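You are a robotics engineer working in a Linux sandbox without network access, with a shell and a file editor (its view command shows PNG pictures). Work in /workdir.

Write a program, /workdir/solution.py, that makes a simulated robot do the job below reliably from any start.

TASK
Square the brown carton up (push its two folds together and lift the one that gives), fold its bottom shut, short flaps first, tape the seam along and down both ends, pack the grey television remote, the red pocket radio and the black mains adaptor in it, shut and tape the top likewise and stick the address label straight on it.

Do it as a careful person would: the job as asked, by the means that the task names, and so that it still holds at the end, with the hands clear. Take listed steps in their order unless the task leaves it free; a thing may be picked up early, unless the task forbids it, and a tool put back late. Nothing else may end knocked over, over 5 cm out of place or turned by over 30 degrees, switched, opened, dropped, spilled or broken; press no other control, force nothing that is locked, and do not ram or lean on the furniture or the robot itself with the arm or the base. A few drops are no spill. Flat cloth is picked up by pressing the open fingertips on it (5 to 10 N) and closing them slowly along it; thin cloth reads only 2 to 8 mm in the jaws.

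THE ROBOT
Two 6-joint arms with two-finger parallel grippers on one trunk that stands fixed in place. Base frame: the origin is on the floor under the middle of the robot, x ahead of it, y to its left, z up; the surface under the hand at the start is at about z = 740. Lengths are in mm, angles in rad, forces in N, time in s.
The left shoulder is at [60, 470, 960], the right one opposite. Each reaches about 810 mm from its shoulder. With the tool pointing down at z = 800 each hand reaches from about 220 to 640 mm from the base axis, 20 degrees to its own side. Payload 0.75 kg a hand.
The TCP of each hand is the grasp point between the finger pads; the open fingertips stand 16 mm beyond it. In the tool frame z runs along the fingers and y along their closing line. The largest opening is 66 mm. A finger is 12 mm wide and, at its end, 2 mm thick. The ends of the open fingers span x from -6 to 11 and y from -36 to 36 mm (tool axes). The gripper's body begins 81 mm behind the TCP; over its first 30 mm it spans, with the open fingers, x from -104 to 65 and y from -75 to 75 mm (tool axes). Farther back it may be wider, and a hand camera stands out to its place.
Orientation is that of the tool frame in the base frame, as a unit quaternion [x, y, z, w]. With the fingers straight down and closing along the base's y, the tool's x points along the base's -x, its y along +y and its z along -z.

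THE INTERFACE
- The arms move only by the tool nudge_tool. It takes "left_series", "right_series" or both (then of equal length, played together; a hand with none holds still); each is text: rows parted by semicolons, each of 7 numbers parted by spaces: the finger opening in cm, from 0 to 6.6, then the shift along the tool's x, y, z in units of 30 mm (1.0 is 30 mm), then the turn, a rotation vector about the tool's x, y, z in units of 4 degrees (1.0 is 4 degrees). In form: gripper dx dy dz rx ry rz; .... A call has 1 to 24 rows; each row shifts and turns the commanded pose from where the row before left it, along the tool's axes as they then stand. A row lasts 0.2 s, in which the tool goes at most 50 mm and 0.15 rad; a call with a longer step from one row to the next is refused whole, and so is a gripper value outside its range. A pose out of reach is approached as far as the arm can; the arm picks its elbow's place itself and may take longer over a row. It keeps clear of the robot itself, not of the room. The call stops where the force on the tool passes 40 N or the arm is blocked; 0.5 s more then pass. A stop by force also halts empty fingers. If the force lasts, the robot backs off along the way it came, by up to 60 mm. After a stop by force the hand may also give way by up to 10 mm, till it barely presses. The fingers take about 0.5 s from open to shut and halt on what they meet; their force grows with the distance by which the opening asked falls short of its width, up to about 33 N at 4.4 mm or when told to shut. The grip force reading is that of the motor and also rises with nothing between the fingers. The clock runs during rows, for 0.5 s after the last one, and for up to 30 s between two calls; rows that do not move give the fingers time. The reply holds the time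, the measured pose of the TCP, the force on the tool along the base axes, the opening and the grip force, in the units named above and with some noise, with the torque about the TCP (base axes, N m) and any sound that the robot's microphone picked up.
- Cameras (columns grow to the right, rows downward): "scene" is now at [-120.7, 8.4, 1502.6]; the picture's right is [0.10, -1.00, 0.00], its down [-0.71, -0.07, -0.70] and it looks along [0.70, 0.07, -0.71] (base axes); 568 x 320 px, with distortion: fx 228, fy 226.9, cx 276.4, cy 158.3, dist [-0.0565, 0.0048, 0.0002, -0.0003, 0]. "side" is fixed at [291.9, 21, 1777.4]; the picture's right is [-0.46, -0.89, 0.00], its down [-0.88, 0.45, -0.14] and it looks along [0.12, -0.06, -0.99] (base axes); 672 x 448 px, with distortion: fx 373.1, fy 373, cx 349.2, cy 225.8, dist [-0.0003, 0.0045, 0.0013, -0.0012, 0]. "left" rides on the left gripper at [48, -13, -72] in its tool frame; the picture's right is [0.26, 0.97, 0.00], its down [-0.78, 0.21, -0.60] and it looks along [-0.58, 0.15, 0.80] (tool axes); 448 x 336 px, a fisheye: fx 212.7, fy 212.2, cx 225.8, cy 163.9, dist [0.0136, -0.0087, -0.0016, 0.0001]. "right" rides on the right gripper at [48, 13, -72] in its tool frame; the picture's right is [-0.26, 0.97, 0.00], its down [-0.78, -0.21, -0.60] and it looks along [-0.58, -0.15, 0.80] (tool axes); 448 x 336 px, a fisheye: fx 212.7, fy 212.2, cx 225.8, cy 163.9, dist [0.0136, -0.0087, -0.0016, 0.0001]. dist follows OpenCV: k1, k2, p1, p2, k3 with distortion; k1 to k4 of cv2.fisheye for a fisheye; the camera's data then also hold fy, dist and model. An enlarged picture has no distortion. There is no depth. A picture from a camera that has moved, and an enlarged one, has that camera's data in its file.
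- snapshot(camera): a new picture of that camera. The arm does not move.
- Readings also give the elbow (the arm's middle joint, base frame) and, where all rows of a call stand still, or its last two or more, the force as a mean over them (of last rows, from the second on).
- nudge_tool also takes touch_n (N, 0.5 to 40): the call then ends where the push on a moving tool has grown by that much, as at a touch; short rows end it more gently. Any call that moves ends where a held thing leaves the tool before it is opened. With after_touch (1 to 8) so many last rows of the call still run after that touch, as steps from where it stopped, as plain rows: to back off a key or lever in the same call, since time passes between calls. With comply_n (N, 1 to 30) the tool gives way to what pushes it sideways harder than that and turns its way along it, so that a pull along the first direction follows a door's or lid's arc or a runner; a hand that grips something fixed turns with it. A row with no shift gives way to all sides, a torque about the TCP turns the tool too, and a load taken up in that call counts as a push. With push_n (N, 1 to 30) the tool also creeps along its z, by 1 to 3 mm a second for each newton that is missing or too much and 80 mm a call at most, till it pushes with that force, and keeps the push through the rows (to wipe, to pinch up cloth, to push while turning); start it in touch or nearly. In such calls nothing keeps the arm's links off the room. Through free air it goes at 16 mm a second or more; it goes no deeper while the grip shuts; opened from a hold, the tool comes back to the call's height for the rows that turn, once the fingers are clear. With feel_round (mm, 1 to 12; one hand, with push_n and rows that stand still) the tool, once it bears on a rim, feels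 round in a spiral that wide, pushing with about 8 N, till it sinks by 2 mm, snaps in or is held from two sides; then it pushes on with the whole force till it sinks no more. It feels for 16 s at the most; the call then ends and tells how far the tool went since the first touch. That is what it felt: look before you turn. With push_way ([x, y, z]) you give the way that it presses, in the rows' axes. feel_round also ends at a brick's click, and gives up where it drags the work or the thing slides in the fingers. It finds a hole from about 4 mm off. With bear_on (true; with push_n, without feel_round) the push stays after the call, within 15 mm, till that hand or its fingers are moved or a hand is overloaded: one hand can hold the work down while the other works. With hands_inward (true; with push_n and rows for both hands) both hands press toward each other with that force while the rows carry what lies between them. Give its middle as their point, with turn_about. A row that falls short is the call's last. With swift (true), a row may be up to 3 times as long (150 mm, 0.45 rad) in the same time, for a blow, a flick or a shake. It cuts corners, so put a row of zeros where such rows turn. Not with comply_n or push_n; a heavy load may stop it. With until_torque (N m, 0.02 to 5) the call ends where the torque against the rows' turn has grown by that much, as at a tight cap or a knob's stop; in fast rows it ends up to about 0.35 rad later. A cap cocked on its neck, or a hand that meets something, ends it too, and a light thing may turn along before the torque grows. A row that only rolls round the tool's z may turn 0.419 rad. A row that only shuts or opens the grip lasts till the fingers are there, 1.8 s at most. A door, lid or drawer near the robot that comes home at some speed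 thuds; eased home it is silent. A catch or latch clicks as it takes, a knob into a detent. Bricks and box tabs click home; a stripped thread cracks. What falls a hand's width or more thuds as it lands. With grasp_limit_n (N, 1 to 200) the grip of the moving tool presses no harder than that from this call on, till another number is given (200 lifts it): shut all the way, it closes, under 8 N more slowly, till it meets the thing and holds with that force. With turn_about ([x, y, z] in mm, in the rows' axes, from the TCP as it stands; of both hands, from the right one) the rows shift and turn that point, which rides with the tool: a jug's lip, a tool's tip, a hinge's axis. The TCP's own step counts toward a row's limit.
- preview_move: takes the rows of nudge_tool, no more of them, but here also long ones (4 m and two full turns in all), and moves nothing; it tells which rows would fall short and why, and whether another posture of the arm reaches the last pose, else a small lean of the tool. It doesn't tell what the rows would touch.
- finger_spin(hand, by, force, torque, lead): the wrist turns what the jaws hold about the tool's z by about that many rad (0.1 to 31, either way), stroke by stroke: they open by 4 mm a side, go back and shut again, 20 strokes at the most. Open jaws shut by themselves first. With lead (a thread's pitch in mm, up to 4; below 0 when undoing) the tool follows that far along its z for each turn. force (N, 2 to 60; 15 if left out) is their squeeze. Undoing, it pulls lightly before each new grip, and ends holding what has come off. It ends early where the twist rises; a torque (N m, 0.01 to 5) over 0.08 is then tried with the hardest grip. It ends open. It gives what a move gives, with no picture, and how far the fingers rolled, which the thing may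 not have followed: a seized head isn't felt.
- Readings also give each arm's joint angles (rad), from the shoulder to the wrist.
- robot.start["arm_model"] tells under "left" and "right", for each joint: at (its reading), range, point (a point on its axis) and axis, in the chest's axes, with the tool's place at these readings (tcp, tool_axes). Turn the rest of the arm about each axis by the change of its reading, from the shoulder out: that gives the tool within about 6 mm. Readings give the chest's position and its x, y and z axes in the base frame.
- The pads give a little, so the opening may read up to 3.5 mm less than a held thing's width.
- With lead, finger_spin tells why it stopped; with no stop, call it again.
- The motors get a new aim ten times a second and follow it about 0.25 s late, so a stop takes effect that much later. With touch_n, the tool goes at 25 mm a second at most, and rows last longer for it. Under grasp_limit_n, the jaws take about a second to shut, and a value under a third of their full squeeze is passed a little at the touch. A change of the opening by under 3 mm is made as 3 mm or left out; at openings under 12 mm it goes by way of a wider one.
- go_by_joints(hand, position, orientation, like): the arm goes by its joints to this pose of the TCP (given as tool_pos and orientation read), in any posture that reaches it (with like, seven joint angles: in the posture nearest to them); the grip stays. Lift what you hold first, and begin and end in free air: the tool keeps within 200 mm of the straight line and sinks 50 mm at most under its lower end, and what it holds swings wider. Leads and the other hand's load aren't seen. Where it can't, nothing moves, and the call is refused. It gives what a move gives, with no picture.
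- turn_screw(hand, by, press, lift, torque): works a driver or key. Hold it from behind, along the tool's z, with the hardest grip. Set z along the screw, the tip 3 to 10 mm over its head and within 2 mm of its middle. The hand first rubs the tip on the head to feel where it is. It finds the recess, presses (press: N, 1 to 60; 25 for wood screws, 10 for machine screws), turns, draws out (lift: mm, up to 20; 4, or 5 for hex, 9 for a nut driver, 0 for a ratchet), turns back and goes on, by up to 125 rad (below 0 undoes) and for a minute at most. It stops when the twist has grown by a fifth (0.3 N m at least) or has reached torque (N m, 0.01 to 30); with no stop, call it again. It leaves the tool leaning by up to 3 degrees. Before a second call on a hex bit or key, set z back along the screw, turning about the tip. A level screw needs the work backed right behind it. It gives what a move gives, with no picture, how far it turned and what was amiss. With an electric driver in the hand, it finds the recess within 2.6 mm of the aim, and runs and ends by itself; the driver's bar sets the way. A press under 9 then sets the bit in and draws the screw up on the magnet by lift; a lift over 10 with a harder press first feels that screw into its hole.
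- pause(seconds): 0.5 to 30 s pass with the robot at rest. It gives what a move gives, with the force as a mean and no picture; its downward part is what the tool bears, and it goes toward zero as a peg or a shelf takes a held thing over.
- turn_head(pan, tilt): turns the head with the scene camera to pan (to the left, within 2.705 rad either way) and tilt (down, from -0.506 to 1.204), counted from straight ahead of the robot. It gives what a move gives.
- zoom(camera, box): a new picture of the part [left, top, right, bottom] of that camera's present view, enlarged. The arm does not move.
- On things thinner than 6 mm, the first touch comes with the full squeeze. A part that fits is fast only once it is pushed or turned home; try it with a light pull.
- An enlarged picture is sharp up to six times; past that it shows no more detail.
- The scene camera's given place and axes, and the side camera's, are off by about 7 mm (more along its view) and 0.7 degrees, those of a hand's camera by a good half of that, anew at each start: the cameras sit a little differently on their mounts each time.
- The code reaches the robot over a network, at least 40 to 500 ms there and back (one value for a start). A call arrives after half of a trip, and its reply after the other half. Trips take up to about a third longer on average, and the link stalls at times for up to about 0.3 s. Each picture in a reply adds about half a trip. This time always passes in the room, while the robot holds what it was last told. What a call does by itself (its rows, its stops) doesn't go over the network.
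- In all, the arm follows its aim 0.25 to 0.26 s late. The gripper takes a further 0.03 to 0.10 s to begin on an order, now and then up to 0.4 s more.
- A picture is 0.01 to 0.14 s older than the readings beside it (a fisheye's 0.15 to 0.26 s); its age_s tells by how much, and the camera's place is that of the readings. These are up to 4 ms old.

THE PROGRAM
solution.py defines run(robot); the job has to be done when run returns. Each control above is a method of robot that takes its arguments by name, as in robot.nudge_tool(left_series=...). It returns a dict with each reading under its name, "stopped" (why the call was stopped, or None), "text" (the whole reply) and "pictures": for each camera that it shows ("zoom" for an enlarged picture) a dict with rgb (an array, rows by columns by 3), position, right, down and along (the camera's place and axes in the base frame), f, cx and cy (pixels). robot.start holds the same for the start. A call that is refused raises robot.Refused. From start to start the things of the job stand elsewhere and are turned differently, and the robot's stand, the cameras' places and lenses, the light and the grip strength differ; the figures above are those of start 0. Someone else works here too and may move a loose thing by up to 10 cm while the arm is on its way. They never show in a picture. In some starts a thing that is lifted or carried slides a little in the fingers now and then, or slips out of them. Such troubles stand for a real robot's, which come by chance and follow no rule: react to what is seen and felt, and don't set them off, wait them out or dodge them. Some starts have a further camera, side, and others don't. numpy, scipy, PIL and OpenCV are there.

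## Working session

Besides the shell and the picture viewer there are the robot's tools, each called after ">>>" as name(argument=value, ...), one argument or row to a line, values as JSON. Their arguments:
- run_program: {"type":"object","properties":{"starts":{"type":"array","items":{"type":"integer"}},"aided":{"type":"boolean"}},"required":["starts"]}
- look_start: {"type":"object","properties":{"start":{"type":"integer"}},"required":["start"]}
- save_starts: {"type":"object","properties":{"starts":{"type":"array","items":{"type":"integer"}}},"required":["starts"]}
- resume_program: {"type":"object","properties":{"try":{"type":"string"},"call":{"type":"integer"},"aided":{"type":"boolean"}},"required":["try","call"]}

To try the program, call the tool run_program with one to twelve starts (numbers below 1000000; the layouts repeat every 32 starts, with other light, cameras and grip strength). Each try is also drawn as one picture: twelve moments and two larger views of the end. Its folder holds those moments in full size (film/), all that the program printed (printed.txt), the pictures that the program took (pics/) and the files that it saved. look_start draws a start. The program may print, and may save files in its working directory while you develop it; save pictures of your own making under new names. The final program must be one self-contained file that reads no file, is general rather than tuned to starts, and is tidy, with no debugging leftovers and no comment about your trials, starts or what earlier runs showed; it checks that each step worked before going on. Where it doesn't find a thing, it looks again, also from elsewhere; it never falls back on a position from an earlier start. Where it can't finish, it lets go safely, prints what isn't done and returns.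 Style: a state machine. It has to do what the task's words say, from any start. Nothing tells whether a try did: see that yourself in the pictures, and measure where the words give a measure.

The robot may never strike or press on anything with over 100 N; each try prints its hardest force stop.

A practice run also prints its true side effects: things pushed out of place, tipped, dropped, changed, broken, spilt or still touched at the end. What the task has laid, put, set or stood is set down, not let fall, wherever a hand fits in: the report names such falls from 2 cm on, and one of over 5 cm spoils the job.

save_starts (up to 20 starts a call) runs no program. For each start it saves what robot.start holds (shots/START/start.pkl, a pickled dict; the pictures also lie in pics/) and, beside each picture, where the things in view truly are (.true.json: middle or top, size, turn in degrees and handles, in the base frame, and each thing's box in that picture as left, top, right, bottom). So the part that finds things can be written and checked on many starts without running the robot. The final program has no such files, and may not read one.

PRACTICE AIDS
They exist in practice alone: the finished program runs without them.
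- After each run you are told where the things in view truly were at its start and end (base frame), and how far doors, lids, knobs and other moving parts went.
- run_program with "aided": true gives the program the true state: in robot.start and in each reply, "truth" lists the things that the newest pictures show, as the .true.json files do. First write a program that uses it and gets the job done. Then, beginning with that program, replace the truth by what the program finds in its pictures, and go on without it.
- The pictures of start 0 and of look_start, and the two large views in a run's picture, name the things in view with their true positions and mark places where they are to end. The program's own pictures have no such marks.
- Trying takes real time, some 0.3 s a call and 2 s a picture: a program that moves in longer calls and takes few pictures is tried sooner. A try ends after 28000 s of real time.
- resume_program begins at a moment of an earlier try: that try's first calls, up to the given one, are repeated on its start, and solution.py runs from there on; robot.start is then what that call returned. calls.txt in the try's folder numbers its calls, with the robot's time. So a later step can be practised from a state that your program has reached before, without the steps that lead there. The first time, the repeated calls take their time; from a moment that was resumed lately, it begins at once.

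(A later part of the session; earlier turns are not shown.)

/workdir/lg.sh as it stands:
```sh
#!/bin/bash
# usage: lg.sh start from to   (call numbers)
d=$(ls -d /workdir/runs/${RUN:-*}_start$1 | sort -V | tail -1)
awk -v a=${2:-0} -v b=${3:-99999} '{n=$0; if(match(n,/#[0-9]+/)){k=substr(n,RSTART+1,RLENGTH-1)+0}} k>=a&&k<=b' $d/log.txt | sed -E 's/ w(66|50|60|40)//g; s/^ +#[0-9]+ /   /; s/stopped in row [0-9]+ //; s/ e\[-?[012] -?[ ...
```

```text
truly, at the start (base frame, mm): brown carton middle [523.0, -219.0, 742.0], turned -89.0 degrees; grey television remote middle [426.0, 89.0, 750.0], turned 80.0 degrees; brown carton inside top [483.0, -220.0, 818.0], turned -89.0 degrees; red pocket radio middle [387.0, -11.0, 754.0], turned -62.0 degrees; black mains adaptor middle [614.0, 48.0, 755.0], turned -89.0 degrees; address label middle [680.0, -143.0, 815.0], turned -76.0 degrees; brown carton left bottom flap middle [442.0, -186.0, 748.0], turned to 0.0 degrees (shut 90.0, open 0.0); brown carton front bottom flap middle [439.0, -221.0, 742.0], turned to 0.0 degrees (shut 90.0, open 0.0); brown carton left wall middle [522.0, -184.0, 748.0], turned to 2.0 degrees (shut 90.0, open 0.0); brown carton back bottom flap middle [442.0, -371.0, 751.0], turned to 0.0 degrees (shut 90.0, open 0.0); brown carton right bottom flap middle [447.0, -406.0, 744.0], turned to -0.0 degrees (shut 90.0, open 0.0); brown carton back wall middle [526.0, -369.0, 751.0], turned to 178.0 degrees (shut 90.0, open 0.0); brown carton left top flap middle [602.0, -182.0, 748.0], turned to 0.0 degrees (shut 90.0, open 0.0); brown carton front top flap middle [607.0, -217.0, 742.0], turned to 0.0 degrees (shut 90.0, open 0.0); brown carton back top flap middle [610.0, -367.0, 751.0],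 turned to 0.0 degrees (shut 90.0, open 0.0)
truly, at the end (base frame, mm): brown carton middle [425.0, -108.0, 787.0], turned -8.0 degrees; grey television remote middle [425.0, -145.0, 757.0], turned 84.0 degrees; brown carton inside top [414.0, -184.0, 748.0], turned -8.0 degrees; red pocket radio middle [421.0, -197.0, 789.0], turned 170.0 degrees; black mains adaptor middle [408.0, -207.0, 760.0], turned -99.0 degrees; address label middle [420.0, -158.0, 835.0], turned -100.0 degrees; red tape gun middle [512.0, -568.0, 769.0], turned 10.0 degrees; brown carton back top flap middle [407.0, -222.0, 833.0], turned to 90.0 degrees (shut 90.0, open 0.0); brown carton back wall middle [401.0, -259.0, 787.0], turned to 89.2 degrees (shut 90.0, open 0.0); brown carton left top flap middle [340.0, -174.0, 829.0], turned to 89.9 degrees (shut 90.0, open 0.0)
truly, parts that move: brown carton left bottom flap turns from 90 (shut) to 0 (open) degrees: 0 at the start, -0.3 to 147 on the way, 89.7 at the end; brown carton front bottom flap turns from 90 (shut) to 0 (open) degrees: 0 at the start, 0 to 90.3 on the way, 90 at the end; brown carton left wall turns from 90 (shut) to 0 (open) degrees: 2 at the start, 2 to 135 on the way, 90.8 at the end; brown carton back bottom flap turns from 90 (shut) to 0 (open) degrees: 0 at the start, -6.9 to 90.4 on the way, 90 at the end; brown carton right bottom flap turns from 90 (shut) to 0 (open) degrees: -0 at the start, -0.3 to 149.6 on the way, 89.7 at the end; brown carton back wall turns from 90 (shut) to 0 (open) degrees: 178 at the start, 45 to 178 on the way, 89.2 at the end; brown carton left top flap turns from 90 (shut) to 0 (open) degrees: 0 at the start, 0 to 143.6 on the way, 89.9 at the end; brown carton front top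 flap turns from 90 (shut) to 0 (open) degrees: 0 at the start, -31.1 to 90.3 on the way, 90.2 at the end

start 167: the program ran to its end; ended at 1043 s after 570 calls; force stops 0; side effects: none; picture: runs/084_start167/film.png
truly, at the start (base frame, mm): brown carton middle [433.0, -87.0, 742.0], turned -79.0 degrees; grey television remote middle [381.0, 180.0, 750.0], turned 84.0 degrees; brown carton inside top [394.0, -94.0, 818.0], turned -79.0 degrees; red pocket radio middle [326.0, 81.0, 754.0], turned -87.0 degrees; black mains adaptor middle [565.0, 110.0, 755.0], turned -96.0 degrees; address label middle [613.0, -33.0, 815.0], turned -100.0 degrees; brown carton left bottom flap middle [348.0, -67.0, 748.0], turned to 0.0 degrees (shut 90.0, open 0.0); brown carton left wall middle [427.0, -52.0, 748.0], turned to 2.0 degrees (shut 90.0, open 0.0); brown carton front bottom flap middle [351.0, -102.0, 742.0], turned to 0.0 degrees (shut 90.0, open 0.0); brown carton left top flap middle [505.0, -38.0, 748.0], turned to 0.0 degrees (shut 90.0, open 0.0); brown carton back bottom flap middle [378.0, -250.0, 751.0], turned to 0.0 degrees (shut 90.0, open 0.0); brown carton front top flap middle [516.0, -71.0, 742.0], turned to 0.0 degrees (shut 90.0, open 0.0); brown carton right bottom flap middle [389.0, -283.0, 744.0], turned to -0.0 degrees (shut 90.0, open 0.0); brown carton back wall middle [461.0, -234.0, 751.0], turned to 178.0 degrees (shut 90.0, open 0.0); label feeder middle [639.0, -38.0, 777.0], turned -100.0 degrees; brown carton back top flap middle [543.0, -219.0, 751.0], turned to 0.0 degrees (shut 90.0, open 0.0)
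truly, at the end (base frame, mm): brown carton middle [383.0, -95.0, 787.0], turned -10.0 degrees; grey television remote middle [382.0, -134.0, 757.0], turned 82.0 degrees; brown carton inside top [371.0, -171.0, 748.0], turned -10.0 degrees; red pocket radio middle [361.0, -181.0, 789.0], turned 170.0 degrees; black mains adaptor middle [371.0, -198.0, 760.0], turned -99.0 degrees; address label middle [377.0, -147.0, 835.0], turned -100.0 degrees; red tape gun middle [459.0, -409.0, 769.0], turned 10.0 degrees; brown carton back wall middle [359.0, -247.0, 787.0], turned to 90.7 degrees (shut 90.0, open 0.0); brown carton back top flap middle [366.0, -210.0, 833.0], turned to 90.1 degrees (shut 90.0, open 0.0); mug middle [120.0, -810.0, 847.0], turned 110.0 degrees; brown carton right top flap middle [444.0, -184.0, 829.0], turned to 90.0 degrees (shut 90.0, open 0.0); brown carton left top flap middle [299.0, -159.0, 829.0], turned to 90.0 degrees (shut 90.0, open 0.0)
truly, parts that move: brown carton left bottom flap turns from 90 (shut) to 0 (open) degrees: 0 at the start, 0 to 148.3 on the way, 89.7 at the end; brown carton left wall turns from 90 (shut) to 0 (open) degrees: 2 at the start, 2 to 135 on the way, 89.3 at the end; brown carton front bottom flap turns from 90 (shut) to 0 (open) degrees: 0 at the start, 0 to 90.3 on the way, 90 at the end; brown carton left top flap turns from 90 (shut) to 0 (open) degrees: 0 at the start, -0.7 to 143.5 on the way, 90 at the end; brown carton back bottom flap turns from 90 (shut) to 0 (open) degrees: 0 at the start, -8 to 90.4 on the way, 90 at the end; brown carton front top flap turns from 90 (shut) to 0 (open) degrees: 0 at the start, -33.1 to 90.3 on the way, 90.3 at the end; brown carton right bottom flap turns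 from 90 (shut) to 0 (open) degrees: -0 at the start, -0 to 149.2 on the way, 89.7 at the end; brown carton back wall turns from 90 (shut) to 0 (open) degrees: 178 at the start, 45 to 178 on the way, 90.7 at the end

start 168: the program ran to its end; ended at 1210 s after 580 calls; force stops 0; side effects: none; picture: runs/084_start168/film.png
truly, at the start (base frame, mm): brown carton middle [457.0, -168.0, 742.0], turned -76.0 degrees; grey television remote middle [369.0, 126.0, 750.0], turned -92.0 degrees; brown carton inside top [418.0, -178.0, 818.0], turned -76.0 degrees; red pocket radio middle [408.0, 39.0, 754.0], turned -96.0 degrees; black mains adaptor middle [562.0, 104.0, 755.0], turned -114.0 degrees; address label middle [631.0, -95.0, 815.0], turned -91.0 degrees; brown carton left bottom flap middle [371.0, -153.0, 748.0], turned to 0.0 degrees (shut 90.0, open 0.0); brown carton front bottom flap middle [375.0, -188.0, 742.0], turned to 0.0 degrees (shut 90.0, open 0.0); brown carton left wall middle [448.0, -134.0, 748.0], turned to 2.0 degrees (shut 90.0, open 0.0); brown carton back bottom flap middle [411.0, -334.0, 751.0], turned to 0.0 degrees (shut 90.0, open 0.0); brown carton left top flap middle [526.0, -115.0, 748.0], turned to 0.0 degrees (shut 90.0, open 0.0); brown carton back wall middle [492.0, -314.0, 751.0], turned to 178.0 degrees (shut 90.0, open 0.0); brown carton front top flap middle [538.0, -148.0, 742.0], turned to 0.0 degrees (shut 90.0, open 0.0); brown carton right bottom flap middle [423.0, -367.0, 744.0], turned to -0.0 degrees (shut 90.0, open 0.0); brown carton right wall middle [500.0, -348.0, 744.0], turned to 2.0 degrees (shut 90.0, open 0.0); brown carton back top flap middle [574.0, -294.0, 751.0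], turned to 0.0 degrees (shut 90.0, open 0.0)
truly, at the end (base frame, mm): brown carton middle [389.0, -109.0, 787.0], turned -7.0 degrees; grey television remote middle [393.0, -145.0, 757.0], turned -97.0 degrees; brown carton inside top [380.0, -185.0, 748.0], turned -7.0 degrees; red pocket radio middle [394.0, -179.0, 788.0], turned 172.0 degrees; black mains adaptor middle [377.0, -211.0, 760.0], turned -100.0 degrees; address label middle [382.0, -159.0, 835.0], turned -98.0 degrees; red tape gun middle [464.0, -545.0, 769.0], turned 18.0 degrees; brown carton back top flap middle [380.0, -224.0, 833.0], turned to 90.0 degrees (shut 90.0, open 0.0); brown carton back wall middle [375.0, -262.0, 787.0], turned to 92.1 degrees (shut 90.0, open 0.0); brown carton left top flap middle [309.0, -175.0, 829.0], turned to 90.0 degrees (shut 90.0, open 0.0); brown carton right top flap middle [455.0, -195.0, 829.0], turned to 90.0 degrees (shut 90.0, open 0.0)
truly, parts that move: brown carton left bottom flap turns from 90 (shut) to 0 (open) degrees: 0 at the start, -0.6 to 158.2 on the way, 89.7 at the end; brown carton front bottom flap turns from 90 (shut) to 0 (open) degrees: 0 at the start, 0 to 90.5 on the way, 90 at the end; brown carton left wall turns from 90 (shut) to 0 (open) degrees: 2 at the start, 2 to 135 on the way, 87.9 at the end; brown carton back bottom flap turns from 90 (shut) to 0 (open) degrees: 0 at the start, -7 to 90.4 on the way, 90 at the end; brown carton left top flap turns from 90 (shut) to 0 (open) degrees: 0 at the start, -1.4 to 143.7 on the way, 90 at the end; brown carton back wall turns from 90 (shut) to 0 (open) degrees: 178 at the start, 45 to 178 on the way, 92.1 at the end; brown carton front top flap turns from 90 (shut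) to 0 (open) degrees: 0 at the start, -35.9 to 90.3 on the way, 90.3 at the end; brown carton right bottom flap turns from 90 (shut) to 0 (open) degrees: -0 at the start, -0 to 152.7 on the way, 89.7 at the end

start 169: the program ran to its end; ended at 961 s after 567 calls; force stops 2, the hardest at 40 N; side effects: none; picture: runs/084_start169/film.png
truly, at the start (base frame, mm): brown carton middle [383.0, -106.0, 742.0], turned -83.0 degrees; grey television remote middle [340.0, 175.0, 750.0], turned -90.0 degrees; brown carton inside top [344.0, -111.0, 818.0], turned -83.0 degrees; red pocket radio middle [357.0, 93.0, 754.0], turned -104.0 degrees; black mains adaptor middle [541.0, 152.0, 755.0], turned -108.0 degrees; address label middle [588.0, -39.0, 815.0], turned -82.0 degrees; brown carton left bottom flap middle [300.0, -81.0, 748.0], turned to 0.0 degrees (shut 90.0, open 0.0); brown carton front bottom flap middle [300.0, -117.0, 742.0], turned to 0.0 degrees (shut 90.0, open 0.0); brown carton left wall middle [379.0, -71.0, 748.0], turned to 2.0 degrees (shut 90.0, open 0.0); brown carton back bottom flap middle [319.0, -265.0, 751.0], turned to 0.0 degrees (shut 90.0, open 0.0); brown carton back wall middle [402.0, -255.0, 751.0], turned to 178.0 degrees (shut 90.0, open 0.0); brown carton left top flap middle [458.0, -62.0, 748.0], turned to 0.0 degrees (shut 90.0, open 0.0); brown carton front top flap middle [467.0, -96.0, 742.0], turned to 0.0 degrees (shut 90.0, open 0.0); brown carton right bottom flap middle [327.0, -300.0, 744.0], turned to -0.0 degrees (shut 90.0, open 0.0); brown carton right wall middle [406.0, -290.0, 744.0], turned to 2.0 degrees (shut 90.0, open 0.0); brown carton back top flap middle [485.0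, -245.0, 751.0], turned to 0.0 degrees (shut 90.0, open 0.0)
truly, at the end (base frame, mm): brown carton middle [364.0, -91.0, 787.0], turned -11.0 degrees; grey television remote middle [363.0, -131.0, 757.0], turned -102.0 degrees; brown carton inside top [349.0, -167.0, 748.0], turned -11.0 degrees; red pocket radio middle [349.0, -174.0, 789.0], turned 170.0 degrees; black mains adaptor middle [351.0, -193.0, 760.0], turned -100.0 degrees; address label middle [349.0, -140.0, 835.0], turned -102.0 degrees; red tape gun middle [407.0, -467.0, 769.0], turned 13.0 degrees; brown carton back wall middle [337.0, -243.0, 787.0], turned to 91.2 degrees (shut 90.0, open 0.0); brown carton back top flap middle [344.0, -205.0, 833.0], turned to 90.1 degrees (shut 90.0, open 0.0); brown carton right top flap middle [422.0, -182.0, 829.0], turned to 90.0 degrees (shut 90.0, open 0.0); mug middle [70.0, -810.0, 847.0], turned 110.0 degrees
truly, parts that move: brown carton left bottom flap turns from 90 (shut) to 0 (open) degrees: 0 at the start, -0.4 to 154.1 on the way, 89.7 at the end; brown carton front bottom flap turns from 90 (shut) to 0 (open) degrees: 0 at the start, 0 to 90.5 on the way, 90 at the end; brown carton left wall turns from 90 (shut) to 0 (open) degrees: 2 at the start, 2 to 134.9 on the way, 88.8 at the end; brown carton back bottom flap turns from 90 (shut) to 0 (open) degrees: 0 at the start, -7.3 to 90.5 on the way, 90 at the end; brown carton back wall turns from 90 (shut) to 0 (open) degrees: 178 at the start, 45.1 to 178 on the way, 91.2 at the end; brown carton left top flap turns from 90 (shut) to 0 (open) degrees: 0 at the start, 0 to 143.8 on the way, 90 at the end; brown carton front top flap turns from 90 (shut) to 0 (open) degrees: 0 at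 the start, -36.3 to 90.3 on the way, 90.3 at the end; brown carton right bottom flap turns from 90 (shut) to 0 (open) degrees: -0 at the start, -0 to 152.8 on the way, 89.7 at the end

start 171: the program ran to its end; ended at 1181 s after 690 calls; force stops 0; side effects: none; picture: runs/084_start171/film.png
truly, at the start (base frame, mm): brown carton middle [389.0, -94.0, 742.0], turned -95.0 degrees; grey television remote middle [340.0, 175.0, 750.0], turned -90.0 degrees; brown carton inside top [350.0, -90.0, 818.0], turned -95.0 degrees; red pocket radio middle [337.0, 90.0, 754.0], turned -81.0 degrees; black mains adaptor middle [495.0, 130.0, 755.0], turned -90.0 degrees; address label middle [579.0, -50.0, 815.0], turned -90.0 degrees; brown carton back wall middle [377.0, -243.0, 751.0], turned to 178.0 degrees (shut 90.0, open 0.0); brown carton back bottom flap middle [293.0, -236.0, 751.0], turned to 0.0 degrees (shut 90.0, open 0.0); brown carton back top flap middle [460.0, -250.0, 751.0], turned to 0.0 degrees (shut 90.0, open 0.0); brown carton right bottom flap middle [294.0, -271.0, 744.0], turned to -0.0 degrees (shut 90.0, open 0.0); brown carton front bottom flap middle [306.0, -87.0, 742.0], turned to 0.0 degrees (shut 90.0, open 0.0); brown carton left wall middle [392.0, -59.0, 748.0], turned to 2.0 degrees (shut 90.0, open 0.0); brown carton front top flap middle [473.0, -101.0, 742.0], turned to 0.0 degrees (shut 90.0, open 0.0); brown carton left bottom flap middle [313.0, -52.0, 748.0], turned to 0.0 degrees (shut 90.0, open 0.0); brown carton left top flap middle [472.0, -66.0, 748.0], turned to 0.0 degrees (shut 90.0, open 0.0); red tape gun middle [405.0, -460.0, 769.0], turned 10.0 degrees
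truly, at the end (base frame, mm): brown carton middle [364.0, -97.0, 787.0], turned -12.0 degrees; grey television remote middle [363.0, -133.0, 757.0], turned -102.0 degrees; brown carton inside top [348.0, -172.0, 748.0], turned -12.0 degrees; red pocket radio middle [365.0, -167.0, 787.0], turned 168.0 degrees; black mains adaptor middle [341.0, -207.0, 760.0], turned -101.0 degrees; address label middle [359.0, -153.0, 835.0], turned -102.0 degrees; red tape gun middle [397.0, -457.0, 769.0], turned 16.0 degrees; brass thumb nut middle [542.0, -374.0, 1374.0], turned -90.0 degrees; ribbed board rest middle [645.0, -610.0, 1370.0], turned -90.0 degrees; pegged parts board middle [645.0, -420.0, 1368.0], turned -90.0 degrees; brown carton back top flap middle [343.0, -211.0, 833.0], turned to 90.1 degrees (shut 90.0, open 0.0); brown carton back wall middle [335.0, -248.0, 787.0], turned to 91.4 degrees (shut 90.0, open 0.0); yellow run capacitor middle [545.0, -286.0, 1380.0], turned -90.0 degrees; brown carton right top flap middle [421.0, -189.0, 829.0], turned to 90.0 degrees (shut 90.0, open 0.0)
truly, parts that move: brown carton back wall turns from 90 (shut) to 0 (open) degrees: 178 at the start, 45 to 178 on the way, 91.4 at the end; brown carton back bottom flap turns from 90 (shut) to 0 (open) degrees: 0 at the start, -7.3 to 90.4 on the way, 90 at the end; brown carton back top flap turns from 90 (shut) to 0 (open) degrees: 0 at the start, -54.9 to 90.3 on the way, 90.1 at the end; brown carton right bottom flap turns from 90 (shut) to 0 (open) degrees: -0 at the start, -0.2 to 151.4 on the way, 89.7 at the end; brown carton front bottom flap turns from 90 (shut) to 0 (open) degrees: 0 at the start, 0 to 90.3 on the way, 90 at the end; brown carton left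 wall turns from 90 (shut) to 0 (open) degrees: 2 at the start, 2 to 135 on the way, 88.6 at the end; brown carton front top flap turns from 90 (shut) to 0 (open) degrees: 0 at the start, -32 to 90.3 on the way, 90.3 at the end; brown carton left bottom flap turns from 90 (shut) to 0 (open) degrees: 0 at the start, 0 to 150.3 on the way, 89.7 at the end

start 173: the program ran to its end; ended at 1026 s after 580 calls; force stops 0; side effects: none; picture: runs/084_start173/film.png
truly, at the start (base frame, mm): brown carton middle [383.0, -131.0, 742.0], turned -88.0 degrees; grey television remote middle [367.0, 111.0, 750.0], turned -88.0 degrees; brown carton inside top [343.0, -132.0, 818.0], turned -88.0 degrees; red pocket radio middle [323.0, 44.0, 754.0], turned 89.0 degrees; black mains adaptor middle [545.0, 80.0, 755.0], turned -90.0 degrees; address label middle [629.0, -100.0, 815.0], turned -90.0 degrees; brown carton back wall middle [388.0, -280.0, 751.0], turned to 178.0 degrees (shut 90.0, open 0.0); brown carton back top flap middle [471.0, -278.0, 751.0], turned to 0.0 degrees (shut 90.0, open 0.0); brown carton back bottom flap middle [304.0, -283.0, 751.0], turned to 0.0 degrees (shut 90.0, open 0.0); brown carton left wall middle [381.0, -96.0, 748.0], turned to 2.0 degrees (shut 90.0, open 0.0); brown carton left bottom flap middle [302.0, -98.0, 748.0], turned to 0.0 degrees (shut 90.0, open 0.0); brown carton front top flap middle [466.0, -128.0, 742.0], turned to 0.0 degrees (shut 90.0, open 0.0); brown carton left top flap middle [461.0, -93.0, 748.0], turned to 0.0 degrees (shut 90.0, open 0.0); brown carton front bottom flap middle [299.0, -133.0, 742.0], turned to 0.0 degrees (shut 90.0, open 0.0); red tape gun middle [455.0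, -510.0, 769.0], turned 10.0 degrees; label feeder middle [655.0, -100.0, 777.0], turned -90.0 degrees
truly, at the end (base frame, mm): brown carton middle [380.0, -107.0, 787.0], turned -10.0 degrees; grey television remote middle [377.0, -147.0, 757.0], turned -99.0 degrees; brown carton inside top [366.0, -183.0, 748.0], turned -10.0 degrees; red pocket radio middle [376.0, -194.0, 789.0], turned -11.0 degrees; black mains adaptor middle [362.0, -208.0, 760.0], turned -99.0 degrees; address label middle [374.0, -162.0, 835.0], turned -101.0 degrees; red tape gun middle [461.0, -503.0, 769.0], turned 12.0 degrees; brown carton back top flap middle [361.0, -221.0, 833.0], turned to 90.1 degrees (shut 90.0, open 0.0); brown carton back wall middle [354.0, -259.0, 787.0], turned to 90.9 degrees (shut 90.0, open 0.0); brown carton right top flap middle [440.0, -197.0, 829.0], turned to 90.0 degrees (shut 90.0, open 0.0); brown carton left top flap middle [295.0, -169.0, 829.0], turned to 90.0 degrees (shut 90.0, open 0.0)
truly, parts that move: brown carton back wall turns from 90 (shut) to 0 (open) degrees: 178 at the start, 45 to 178 on the way, 90.9 at the end; brown carton back top flap turns from 90 (shut) to 0 (open) degrees: 0 at the start, -54.6 to 90.3 on the way, 90.1 at the end; brown carton back bottom flap turns from 90 (shut) to 0 (open) degrees: 0 at the start, -6.8 to 90.6 on the way, 90 at the end; brown carton left wall turns from 90 (shut) to 0 (open) degrees: 2 at the start, 2 to 135 on the way, 89.1 at the end; brown carton left bottom flap turns from 90 (shut) to 0 (open) degrees: 0 at the start, -0.3 to 153.4 on the way, 89.7 at the end; brown carton front top flap turns from 90 (shut) to 0 (open) degrees: 0 at the start, -32 to 90.3 on the way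, 90.3 at the end; brown carton left top flap turns from 90 (shut) to 0 (open) degrees: 0 at the start, 0 to 143.7 on the way, 90 at the end; brown carton front bottom flap turns from 90 (shut) to 0 (open) degrees: 0 at the start, 0 to 90.5 on the way, 90 at the end

start 178: the program ran to its end; ended at 966 s after 542 calls; force stops 1, the hardest at 40 N; side effects: none; picture: runs/084_start178/film.png
truly, at the start (base frame, mm): brown carton middle [411.0, -111.0, 742.0], turned -104.0 degrees; grey television remote middle [340.0, 177.0, 750.0], turned -89.0 degrees; brown carton inside top [373.0, -101.0, 818.0], turned -104.0 degrees; red pocket radio middle [368.0, 96.0, 754.0], turned 84.0 degrees; black mains adaptor middle [533.0, 150.0, 755.0], turned -121.0 degrees; address label middle [582.0, -47.0, 815.0], turned -87.0 degrees; brown carton front bottom flap middle [330.0, -90.0, 742.0], turned to 0.0 degrees (shut 90.0, open 0.0); brown carton left bottom flap middle [342.0, -57.0, 748.0], turned to 0.0 degrees (shut 90.0, open 0.0); brown carton back bottom flap middle [294.0, -236.0, 751.0], turned to 0.0 degrees (shut 90.0, open 0.0); brown carton left wall middle [420.0, -77.0, 748.0], turned to 2.0 degrees (shut 90.0, open 0.0); brown carton back wall middle [375.0, -256.0, 751.0], turned to 178.0 degrees (shut 90.0, open 0.0); brown carton left top flap middle [497.0, -96.0, 748.0], turned to 0.0 degrees (shut 90.0, open 0.0); brown carton front top flap middle [493.0, -131.0, 742.0], turned to 0.0 degrees (shut 90.0, open 0.0); brown carton back top flap middle [456.0, -277.0, 751.0], turned to 0.0 degrees (shut 90.0, open 0.0); red t-shirt middle [691.0, 139.0, 772.0], its own corners (two of the hem, then the upper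 outer ends) [[687.0, 218.0, 741.0], [695.0, 146.0, 741.0], [593.0, 90.0, 741.0], [768.0, 194.0, 741.0]], the middle of its top edge [669.0, 55.0, 745.0], 20% lying open; label feeder middle [608.0, -45.0, 777.0], turned -87.0 degrees
truly, at the end (base frame, mm): brown carton middle [346.0, -115.0, 787.0], turned -7.0 degrees; grey television remote middle [341.0, -152.0, 757.0], turned -98.0 degrees; brown carton inside top [337.0, -191.0, 748.0], turned -7.0 degrees; red pocket radio middle [322.0, -205.0, 789.0], turned -11.0 degrees; black mains adaptor middle [336.0, -217.0, 760.0], turned -101.0 degrees; address label middle [582.0, -47.0, 815.0], turned -87.0 degrees; brown carton back top flap middle [328.0, -237.0, 856.0], turned to 53.3 degrees (shut 90.0, open 0.0); brown carton back wall middle [325.0, -267.0, 787.0], turned to 88.8 degrees (shut 90.0, open 0.0); red tape gun middle [485.0, -284.0, 769.0], turned -119.0 degrees; brown carton right top flap middle [409.0, -199.0, 830.0], turned to 88.1 degrees (shut 90.0, open 0.0); brown carton left top flap middle [262.0, -183.0, 830.0], turned to 88.1 degrees (shut 90.0, open 0.0); mug middle [70.0, -810.0, 847.0], turned 110.0 degrees; brown carton front top flap middle [343.0, -146.0, 856.0], turned to 53.2 degrees (shut 90.0, open 0.0)
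truly, parts that move: brown carton front bottom flap turns from 90 (shut) to 0 (open) degrees: 0 at the start, 0 to 90.3 on the way, 90 at the end; brown carton left bottom flap turns from 90 (shut) to 0 (open) degrees: 0 at the start, 0 to 142.5 on the way, 89.7 at the end; brown carton back bottom flap turns from 90 (shut) to 0 (open) degrees: 0 at the start, -7.6 to 90.3 on the way, 90 at the end; brown carton left wall turns from 90 (shut) to 0 (open) degrees: 2 at the start, 2 to 133.9 on the way, 91.2 at the end; brown carton back wall turns from 90 (shut) to 0 (open) degrees: 178 at the start, 46.1 to 178 on the way, 88.8 at the end; brown carton left top flap turns from 90 (shut) to 0 (open) degrees: 0 at the start, -2.6 to 143.5 on the way, 88.1 at the end; brown carton front top flap turns from 90 (shut) to 0 (open) degrees: 0 at the start, -29.1 to 90.3 on the way, 53.2 at the end; brown carton back top flap turns from 90 (shut) to 0 (open) degrees: 0 at the start, -51.8 to 90.3 on the way, 53.3 at the end

start 180: the program ran to its end; ended at 1016 s after 576 calls; force stops 0; side effects: none; picture: runs/084_start180/film.png
truly, at the start (base frame, mm): grey television remote middle [340.0, 175.0, 750.0], turned -90.0 degrees; brown carton inside top [349.0, -115.0, 818.0], turned -84.0 degrees; red pocket radio middle [382.0, 88.0, 754.0], turned 63.0 degrees; black mains adaptor middle [502.0, 133.0, 755.0], turned -91.0 degrees; address label middle [588.0, -43.0, 815.0], turned -85.0 degrees; brown carton left bottom flap middle [306.0, -84.0, 748.0], turned to 0.0 degrees (shut 90.0, open 0.0); brown carton front bottom flap middle [305.0, -119.0, 742.0], turned to 0.0 degrees (shut 90.0, open 0.0); brown carton left wall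 middle [385.0, -76.0, 748.0], turned to 2.0 degrees (shut 90.0, open 0.0); brown carton left top flap middle [465.0, -69.0, 748.0], turned to 0.0 degrees (shut 90.0, open 0.0); brown carton back bottom flap middle [319.0, -269.0, 751.0], turned to 0.0 degrees (shut 90.0, open 0.0); brown carton front top flap middle [472.0, -103.0, 742.0], turned to 0.0 degrees (shut 90.0, open 0.0); brown carton back wall middle [403.0, -260.0, 751.0], turned to 178.0 degrees (shut 90.0, open 0.0); brown carton back top flap middle [486.0, -252.0, 751.0], turned to 0.0 degrees (shut 90.0, open 0.0); label feeder middle [614.0, -41.0, 777.0], turned -85.0 degrees; white spinner cap middle [545.0, -214.0, 1378.0], turned -90.0 degrees; steel test chassis middle [580.0, 0.0, 1391.0], turned -90.0 degrees
truly, at the end (base frame, mm): brown carton middle [360.0, -99.0, 787.0], turned -5.0 degrees; grey television remote middle [361.0, -139.0, 757.0], turned -95.0 degrees; red pocket radio middle [357.0, -185.0, 789.0], turned -6.0 degrees; black mains adaptor middle [350.0, -201.0, 760.0], turned -96.0 degrees; address label middle [363.0, -151.0, 835.0], turned -97.0 degrees; red tape gun middle [416.0, -497.0, 769.0], turned 12.0 degrees; brass thumb nut middle [542.0, -466.0, 1374.0], turned -90.0 degrees; brass thumb nut middle [542.0, -420.0, 1374.0], turned -90.0 degrees; brown carton back top flap middle [350.0, -214.0, 833.0], turned to 90.1 degrees (shut 90.0, open 0.0); brown carton back wall middle [347.0, -252.0, 787.0], turned to 90.5 degrees (shut 90.0, open 0.0); orange television supply board middle [572.0, -610.0, 1391.0], turned -90.0 degrees; brass thumb nut middle [542.0, -374.0, 1374.0], turned -90.0 degrees; white nylon spacer middle [595.0, -466.0, 1381.0], turned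 -90.0 degrees; brass thumb nut middle [595.0, -420.0, 1374.0], turned -90.0 degrees; mug middle [70.0, -810.0, 847.0], turned 110.0 degrees; ribbed board rest middle [645.0, -610.0, 1370.0], turned -90.0 degrees
truly, parts that move: brown carton left bottom flap turns from 90 (shut) to 0 (open) degrees: 0 at the start, 0 to 148.2 on the way, 89.7 at the end; brown carton front bottom flap turns from 90 (shut) to 0 (open) degrees: 0 at the start, 0 to 90.5 on the way, 90 at the end; brown carton left wall turns from 90 (shut) to 0 (open) degrees: 2 at the start, 2 to 135 on the way, 89.5 at the end; brown carton left top flap turns from 90 (shut) to 0 (open) degrees: 0 at the start, -0.4 to 143.6 on the way, 90 at the end; brown carton back bottom flap turns from 90 (shut) to 0 (open) degrees: 0 at the start, -7.1 to 90.5 on the way, 90 at the end; brown carton front top flap turns from 90 (shut) to 0 (open) degrees: 0 at the start, -30.1 to 90.3 on the way, 90.3 at the end; brown carton back wall turns from 90 (shut) to 0 (open) degrees: 178 at the start, 45 to 178 on the way, 90.5 at the end; brown carton back top flap turns from 90 (shut) to 0 (open) degrees: 0 at the start, -54.1 to 90.3 on the way, 90.1 at the end

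start 183: the program ran to its end; ended at 1037 s after 555 calls; force stops 0; side effects: none; picture: runs/084_start183/film.png
truly, at the start (base frame, mm): brown carton middle [425.0, -230.0, 742.0], turned -90.0 degrees; grey television remote middle [390.0, 25.0, 750.0], turned -90.0 degrees; brown carton inside top [385.0, -230.0, 818.0], turned -90.0 degrees; red pocket radio middle [359.0, -78.0, 754.0], turned -80.0 degrees; black mains adaptor middle [545.0, -20.0, 755.0], turned -90.0 degrees; address label middle [629.0, -200.0, 815.0], turned -90.0 degrees; brown carton back bottom flap middle [341.0, -380.0, 751.0], turned to 0.0 degrees (shut 90.0, open 0.0); brown carton right bottom flap middle [345.0, -415.0, 744.0], turned to -0.0 degrees (shut 90.0, open 0.0); brown carton back wall middle [425.0, -380.0, 751.0], turned to 178.0 degrees (shut 90.0, open 0.0); brown carton front bottom flap middle [341.0, -230.0, 742.0], turned to 0.0 degrees (shut 90.0, open 0.0); brown carton back top flap middle [509.0, -380.0, 751.0], turned to 0.0 degrees (shut 90.0, open 0.0); brown carton left bottom flap middle [345.0, -195.0, 748.0], turned to 0.0 degrees (shut 90.0, open 0.0); brown carton left wall middle [425.0, -195.0, 748.0], turned to 2.0 degrees (shut 90.0, open 0.0); brown carton front top flap middle [509.0, -230.0, 742.0], turned to 0.0 degrees (shut 90.0, open 0.0); brown carton left top flap middle [505.0, -195.0, 748.0], turned to 0.0 degrees (shut 90.0, open 0.0); red tape gun middle [455.0, -610.0, 769.0], turned 10.0 degrees
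truly, at the end (base frame, mm): brown carton middle [384.0, -147.0, 787.0], turned -13.0 degrees; grey television remote middle [385.0, -183.0, 757.0], turned -101.0 degrees; brown carton inside top [366.0, -222.0, 748.0], turned -13.0 degrees; red pocket radio middle [364.0, -231.0, 789.0], turned 168.0 degrees; black mains adaptor middle [370.0, -245.0, 760.0], turned -100.0 degrees; address label middle [379.0, -195.0, 835.0], turned -103.0 degrees; red tape gun middle [457.0, -607.0, 769.0], turned 13.0 degrees; brown carton back top flap middle [364.0, -261.0, 833.0], turned to 90.1 degrees (shut 90.0, open 0.0); brown carton back wall middle [355.0, -298.0, 787.0], turned to 92.6 degrees (shut 90.0, open 0.0); brown carton right top flap middle [441.0, -241.0, 829.0], turned to 90.0 degrees (shut 90.0, open 0.0); brown carton left top flap middle [298.0, -204.0, 829.0], turned to 90.0 degrees (shut 90.0, open 0.0); brown carton front top flap middle [375.0, -184.0, 833.0], turned to 90.3 degrees (shut 90.0, open 0.0); brown carton right wall middle [478.0, -249.0, 787.0], turned to 87.4 degrees (shut 90.0, open 0.0); brown carton back bottom flap middle [364.0, -261.0, 742.0], turned to 90.0 degrees (shut 90.0, open 0.0)
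truly, parts that move: brown carton back bottom flap turns from 90 (shut) to 0 (open) degrees: 0 at the start, -6.1 to 90.4 on the way, 90 at the end; brown carton right bottom flap turns from 90 (shut) to 0 (open) degrees: -0 at the start, -0.1 to 151.5 on the way, 89.7 at the end; brown carton back wall turns from 90 (shut) to 0 (open) degrees: 178 at the start, 45 to 178 on the way, 92.6 at the end; brown carton front bottom flap turns from 90 (shut) to 0 (open) degrees: 0 at the start, 0 to 90.4 on the way, 90 at the end; brown carton back top flap turns from 90 (shut) to 0 (open) degrees: 0 at the start, -54.5 to 90.3 on the way, 90.1 at the end; brown carton left bottom flap turns from 90 (shut) to 0 (open) degrees: 0 at the start, -0.7 to 150.9 on the way, 89.7 at the end; brown carton left wall turns from 90 (shut) to 0 (open) degrees: 2 at the start, 2 to 135 on the way, 87.4 at the end; brown carton front top flap turns from 90 (shut) to 0 (open) degrees: 0 at the start, -38.7 to 90.3 on the way, 90.3 at the end
```

```bash
cd /workdir; cat ev.sh; ./ev.sh 084
```

```text
#!/bin/bash
# usage: ev.sh run  -> the troubles of each start
for d in /workdir/runs/$1_start*; do echo "${d##*_} $(grep -E '>>|STOP|Error|too many|WATCH' $d/log.txt | sed -E 's/^ +//; s/stopped in row [0-9]+ //; s/the force on the tool passed its limit.*/force/; s/: the held.*/ left/; s/np.float64//g; s/ >>//' | cut -c1-${W:-80} | tr '\n' '|') END $(grep '^==' $d/log.txt | tail -1 | cut -c4-)"; done
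start160 #100 STOP (right hand) left|#168 roller [-0. 12.  0.] 0.92|#170 roller [3. 1. 0.] 0.85|#186 roller [6. 4. 0.] 0.71|#236 covered 1.0 1.0 1.0|#302 stowed remote [ 2. 35.  0.] 1 0.82|#340 stowed adaptor [ -2. -25.   0.] 0 0.84|#376 stowed radio [  3. -10.  30.] -89 0.78|#425 STOP (right hand) left|#462 STOP (right hand) left|#462 take_gun: the arm was (right hand) left|#474 take_gun: the gun is not to be seen|#482 take_gun: the gun is not to be seen|#490 take_gun: the gun is not to be seen|#498 take_gun: the gun is not to be seen|#503 Not done: top shut and taped, label stuck on| END done call 503 t 893
start161 #100 STOP (right hand) left|#124 STOP (right hand) left|#162 roller [1. 9. 0.] 0.88|#164 roller [-1.  1.  0.] 0.89|#180 roller [3. 8. 0.] 0.57|#232 covered 1.0 1.0 1.0|#338 stowed adaptor [  7. -23.   0.] -1 0.82|#376 stowed remote [ 4. 37.  0.] 1 0.79|#396 stowed radio [-9. -5. 30.] -88 0.7|#474 roller [ 1. 11.  0.] 0.84|#476 roller [1. 1. 0.] 0.87|#494 roller [3. 7. 0.] 0.68|#547 covered 1.0 1.0 1.0| END done call 592 t 1003
start163 #100 STOP (right hand) left|#124 STOP (right hand) left|#162 roller [3. 3. 0.] 0.87|#164 roller [2. 1. 0.] 0.86|#182 roller [-3. 13.  0.] 0.51|#233 covered 1.0 1.0 1.0|#301 stowed remote [ 2. 39.  0.] 1 0.83|#339 stowed adaptor [ -1. -24.   0.] 0 0.82|#359 stowed radio [  0. -15.  30.] -88 0.74|#437 roller [1. 3. 0.] 0.87|#439 roller [ 2. -1.  0.] 0.88|#457 roller [9. 7. 0.] 0.71|#508 covered 1.0 1.0 1.0| END done call 553 t 998
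start166 #159 roller [ 0. 13.  0.] 0.86|#161 roller [-0.  1.  0.] 0.86|#178 roller [11.  7.  0.] 0.58|#228 covered 1.0 1.0 1.0|#318 stowed remote [ 7. 38.  0.] 0 0.81|#358 stowed adaptor [ -1. -25.   0.] 0 0.8|#379 stowed radio [  3. -17.  30.] -90 0.71|#465 roller [ 5. 18.  0.] 0.85|#467 roller [6. 1. 0.] 0.86|#483 roller [8. 4. 0.] 0.84|#534 covered 1.0 1.0 1.0| END done call 579 t 1118
start167 #134 STOP (right hand) left|#171 roller [5. 8. 0.] 0.85|#173 roller [5. 2. 0.] 0.87|#191 roller [11.  5.  0.] 0.69|#241 covered 1.0 1.0 1.0|#305 stowed remote [ 5. 37.  0.] 1 0.81|#344 stowed adaptor [ -1. -25.   0.] 1 0.79|#380 stowed radio [ -0. -11.  30.] -88 0.72|#458 roller [5. 7. 0.] 0.88|#460 roller [4. 1. 0.] 0.89|#476 roller [4. 9. 0.] 0.7|#525 covered 1.0 1.0 1.0| END done call 570 t 1042
start168 #148 roller [8. 6. 0.] 0.89|#150 roller [9. 0. 0.] 0.92|#167 roller [13.  6.  0.] 0.68|#217 covered 1.0 1.0 1.0|#322 stowed remote [ 2. 36.  0.] -1 0.74|#361 stowed adaptor [  0. -27.   0.] -1 0.78|#382 stowed radio [  1. -11.  30.] -90 0.76|#468 roller [5. 4. 0.] 0.87|#470 roller [ 5. -0.  0.] 0.87|#486 roller [12.  7.  0.] 0.83|#535 covered 1.0 1.0 1.0| END done call 580 t 1209
start169 #60 STOP (right hand): force|#103 STOP (right hand) left|#162 roller [-1.  2.  0.] 0.92|#164 roller [-1.  1.  0.] 0.92|#179 roller [14.  0.  0.] 0.49|#228 covered 1.0 1.0 1.0|#235 STOP (right hand): force|#299 stowed remote [ 1. 37.  0.] 0 0.77|#339 stowed adaptor [ -3. -27.   0.] -1 0.73|#376 stowed radio [ -0. -11.  30.] -90 0.76|#454 roller [-3.  5.  0.] 0.85|#456 roller [-2.  0.  0.] 0.85|#475 roller [3. 2. 0.] 0.85|#522 covered 1.0 1.0 1.0| END done call 567 t 961
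start171 #118 STOP (right hand) left|#156 roller [-6. 17.  0.] 0.88|#158 roller [-6.  1.  0.] 0.92|#174 roller [2. 5. 0.] 0.59|#223 covered 1.0 1.0 1.0|#261 pack: a finger is not down beside the remote|#295 STOP (right hand) left|#295 pack: the arm was (right hand) left|#324 stowed adaptor [  0. -24.   0.] 0 0.79|#362 stowed remote [ 4. 41.  0.] 0 0.73|#398 stowed radio [-12.  -3.  30.] -87 0.71|#476 roller [-0. 10.  0.] 0.87|#478 roller [0. 1. 0.] 0.88|#495 roller [7. 4. 0.] 0.86|#545 covered 0.62 1.0 1.0|#577 roller [ 4. 32.  0.] 0.82|#579 roller [1. 1. 0.] 0.87|#595 roller [7. 2. 0.] 0.85|#645 covered 1.0 1.0 1.0| END done call 690 t 1180
start173 #100 STOP (right hand) left|#159 roller [ 5. 12.  0.] 0.89|#161 roller [4. 1. 0.] 0.88|#178 roller [12.  6.  0.] 0.63|#230 covered 1.0 1.0 1.0|#300 stowed remote [ 4. 37.  0.] 1 0.75|#359 stowed adaptor [ -0. -26.   0.] 0 0.79|#378 stowed radio [50. 66. 30.] -55 0.54|#463 roller [ 5. 10.  0.] 0.85|#465 roller [5. 2. 0.] 0.86|#483 roller [10.  9.  0.] 0.88|#535 covered 1.0 1.0 1.0| END done call 580 t 1026
start178 #100 STOP (right hand) left|#133 STOP (left hand): force|#161 roller [-3. 15.  0.] 0.89|#163 roller [-3.  1.  0.] 0.86|#178 roller [11.  7.  0.] 0.55|#228 covered 1.0 1.0 1.0|#296 stowed remote [ 3. 36.  0.] 0 0.79|#333 stowed adaptor [  3. -25.   0.] -2 0.84|#367 stowed radio [28. 51. 30.] -127 0.51|#455 heard: thud / STOP (right hand) left|#455 tape: the arm was (right hand) left|#478 covered 0.24 0.4 0.4|#506 take_gun: the gun is not to be seen|#514 take_gun: the gun is not to be seen|#522 take_gun: the gun is not to be seen|#530 take_gun: the gun is not to be seen|#538 take_gun: the gun is not to be seen|#542 Not done: top shut and taped, label stuck on| END done call 542 t 966
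start180 #158 roller [-0. 12.  0.] 0.91|#160 roller [1. 2. 0.] 0.89|#177 roller [7. 5. 0.] 0.63|#227 covered 1.0 1.0 1.0|#297 stowed remote [ 2. 40.  0.] 0 0.73|#337 stowed adaptor [ -3. -23.   0.] -5 0.72|#375 stowed radio [ -0. -34.  30.] -91 0.52|#464 roller [ 1. 19.  0.] 0.87|#466 roller [1. 1. 0.] 0.91|#482 roller [2. 5. 0.] 0.84|#531 covered 1.0 1.0 1.0| END done call 576 t 1016
start183 #101 STOP (right hand) left|#125 STOP (right hand) left|#163 roller [-3.  7.  0.] 0.85|#165 roller [-2. -0.  0.] 0.86|#180 roller [7. 1. 0.] 0.58|#229 covered 1.0 1.0 1.0|#278 stowed remote [ 3. 36.  0.] 0 0.77|#332 stowed adaptor [  2. -21.   0.] 0 0.77|#356 stowed radio [  2. -12.  30.] -90 0.77|#442 roller [-1.  4.  0.] 0.85|#444 roller [-0.  1.  0.] 0.88|#459 roller [8. 2. 0.] 0.81|#510 covered 1.0 1.0 1.0| END done call 555 t 1037
```

```bash
cd /workdir; cat st.sh; echo; W=170 ./st.sh 084 160 445 475; echo ----; W=170 ./st.sh 084 178 436 470; grep -n -E '^ *(45[0-9]|46[0-9])[ :.]' runs/084_start160/calls.txt | cut -c1-200 | tail -14
```

```text
#!/bin/bash
# usage: st.sh RUN start from to  -> compact log
RUN=$1 W=${W:-170} bash lg.sh $2 $3 $4 | sed -E 's/ F\[[^]]*\]//g; s/(crease_short|fold_long|tape_far_end|tape_near_end|tape_seam|turn_over|take_gun)://; s/the force on the tool passed its limit at/force/; s/\(the readings.*//; s/: the held thing left.*/ left/'

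#445 348 |R[328 -242 894] w49
#446 349 |R[328 -538 1054] w65
== check_lid call 446 t 817
#448 find_box:238 |R[388 -384 1016] w65
#449 find_box:238 |R[389 -383 1016] w65
#451 find_box:238 |R[328 -538 1055] w65
   see shut carton (2) [338 -196] y-5 s0.44
== take_gun call 452 t 829
   see gun (1) [449 -437] y11 s0.89
#454 379 |R[358 -481 839] w65
#455 380 |R[359 -480 809] w65
#456 381 |R[359 -480 807] w65
   see gun (1) [456 -436] y11 s0.87
#458 385 |R[367 -479 778] w65
#459 386 |R[365 -478 749] w65
#460 387 |R[365 -478 747] w22
#461 390 |R[442 -420 965] w28
   STOP (right hand) left
   >>  the arm was (right hand) left
#463 set_down:65 |R[442 -421 1028] w0
#464 withdraw:72 |R[442 -421 1029] w14
#465 rise:81 |R[442 -421 1029] w14
#466 let_go:59 |R[327 -539 1060] e[-2 0 6]
== take_gun call 467 t 855
#471 378 |R[279 -453 1015]
#472 378 |R[279 -453 1015]
#474 378 |R[328 -538 1055]
   see gun (4)
   >>  the gun is not to be seen
#475 let_go:59 |R[328 -539 1055]
== take_gun call 475 t 862
----
#436 346 |L[283 -185 835] e[-1 1 -6]
#437 348 |R[329 -249 893] e[-3 0 -2]
#438 349 |R[328 -538 1056]
== check_lid call 438 t 806
#440 find_box:238 |R[388 -390 1017] e[-3 -0 1]
#441 find_box:238 |R[388 -390 1017]
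#443 find_box:238 |R[327 -539 1055]
   see shut carton (2) [345 -201] y-7 s0.42
== take_gun call 444 t 818
   see gun (1) [441 -457] y19 s0.90
#446 379 |R[359 -510 840]
#447 380 |R[357 -509 810]
#448 381 |R[357 -509 808]
   see gun (1) [442 -459] y19 s0.83
#450 385 |R[357 -513 779]
#451 386 |R[358 -514 747]
#452 387 |R[359 -515 747] w22
#453 390 |R[439 -420 964] e[-2 1 -4] w22
#454 391 |R[443 -420 1180] e[2 1 -8] w22
== tape call 454 t 835
   heard: thud / STOP (right hand) left
   >> tape: the arm was (right hand) left
#456 set_down:65 |R[120 -116 109] w0
#457 withdraw:72 |L[283 -187 848] e[1 -2 12]
#458 rise:81 |L[278 -174 1017] e[-1 2 8]
#459 let_go:59 |L[332 403 1058] e[3 3 3]
#461 withdraw:72 |R[121 -116 112] e[-0 0 3] w14
#462 rise:81 |R[121 -116 112] e[-0 0 3] w14
#464 let_go:59 |R[202 -359 328] e[-3 -1 4]
== check_tape call 465 t 857
#468 find_box:238 |R[389 -393 1016]
#469 find_box:238 |R[389 -393 1016]
456:456 833.7 s nudge_tool
457:457 833.9 s snapshot
458:458 835.2 s nudge_tool
459:459 836.4 s nudge_tool
460:460 838.2 s nudge_tool
461:461 843.7 s nudge_tool
462:462 845.3 s nudge_tool
463:463 846.6 s nudge_tool
464:464 848.0 s nudge_tool
465:465 848.8 s nudge_tool
466:466 853.9 s nudge_tool
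467:467 854.7 s go_by_joints
468:468 854.9 s zoom
469:469 855.3 s zoom
```

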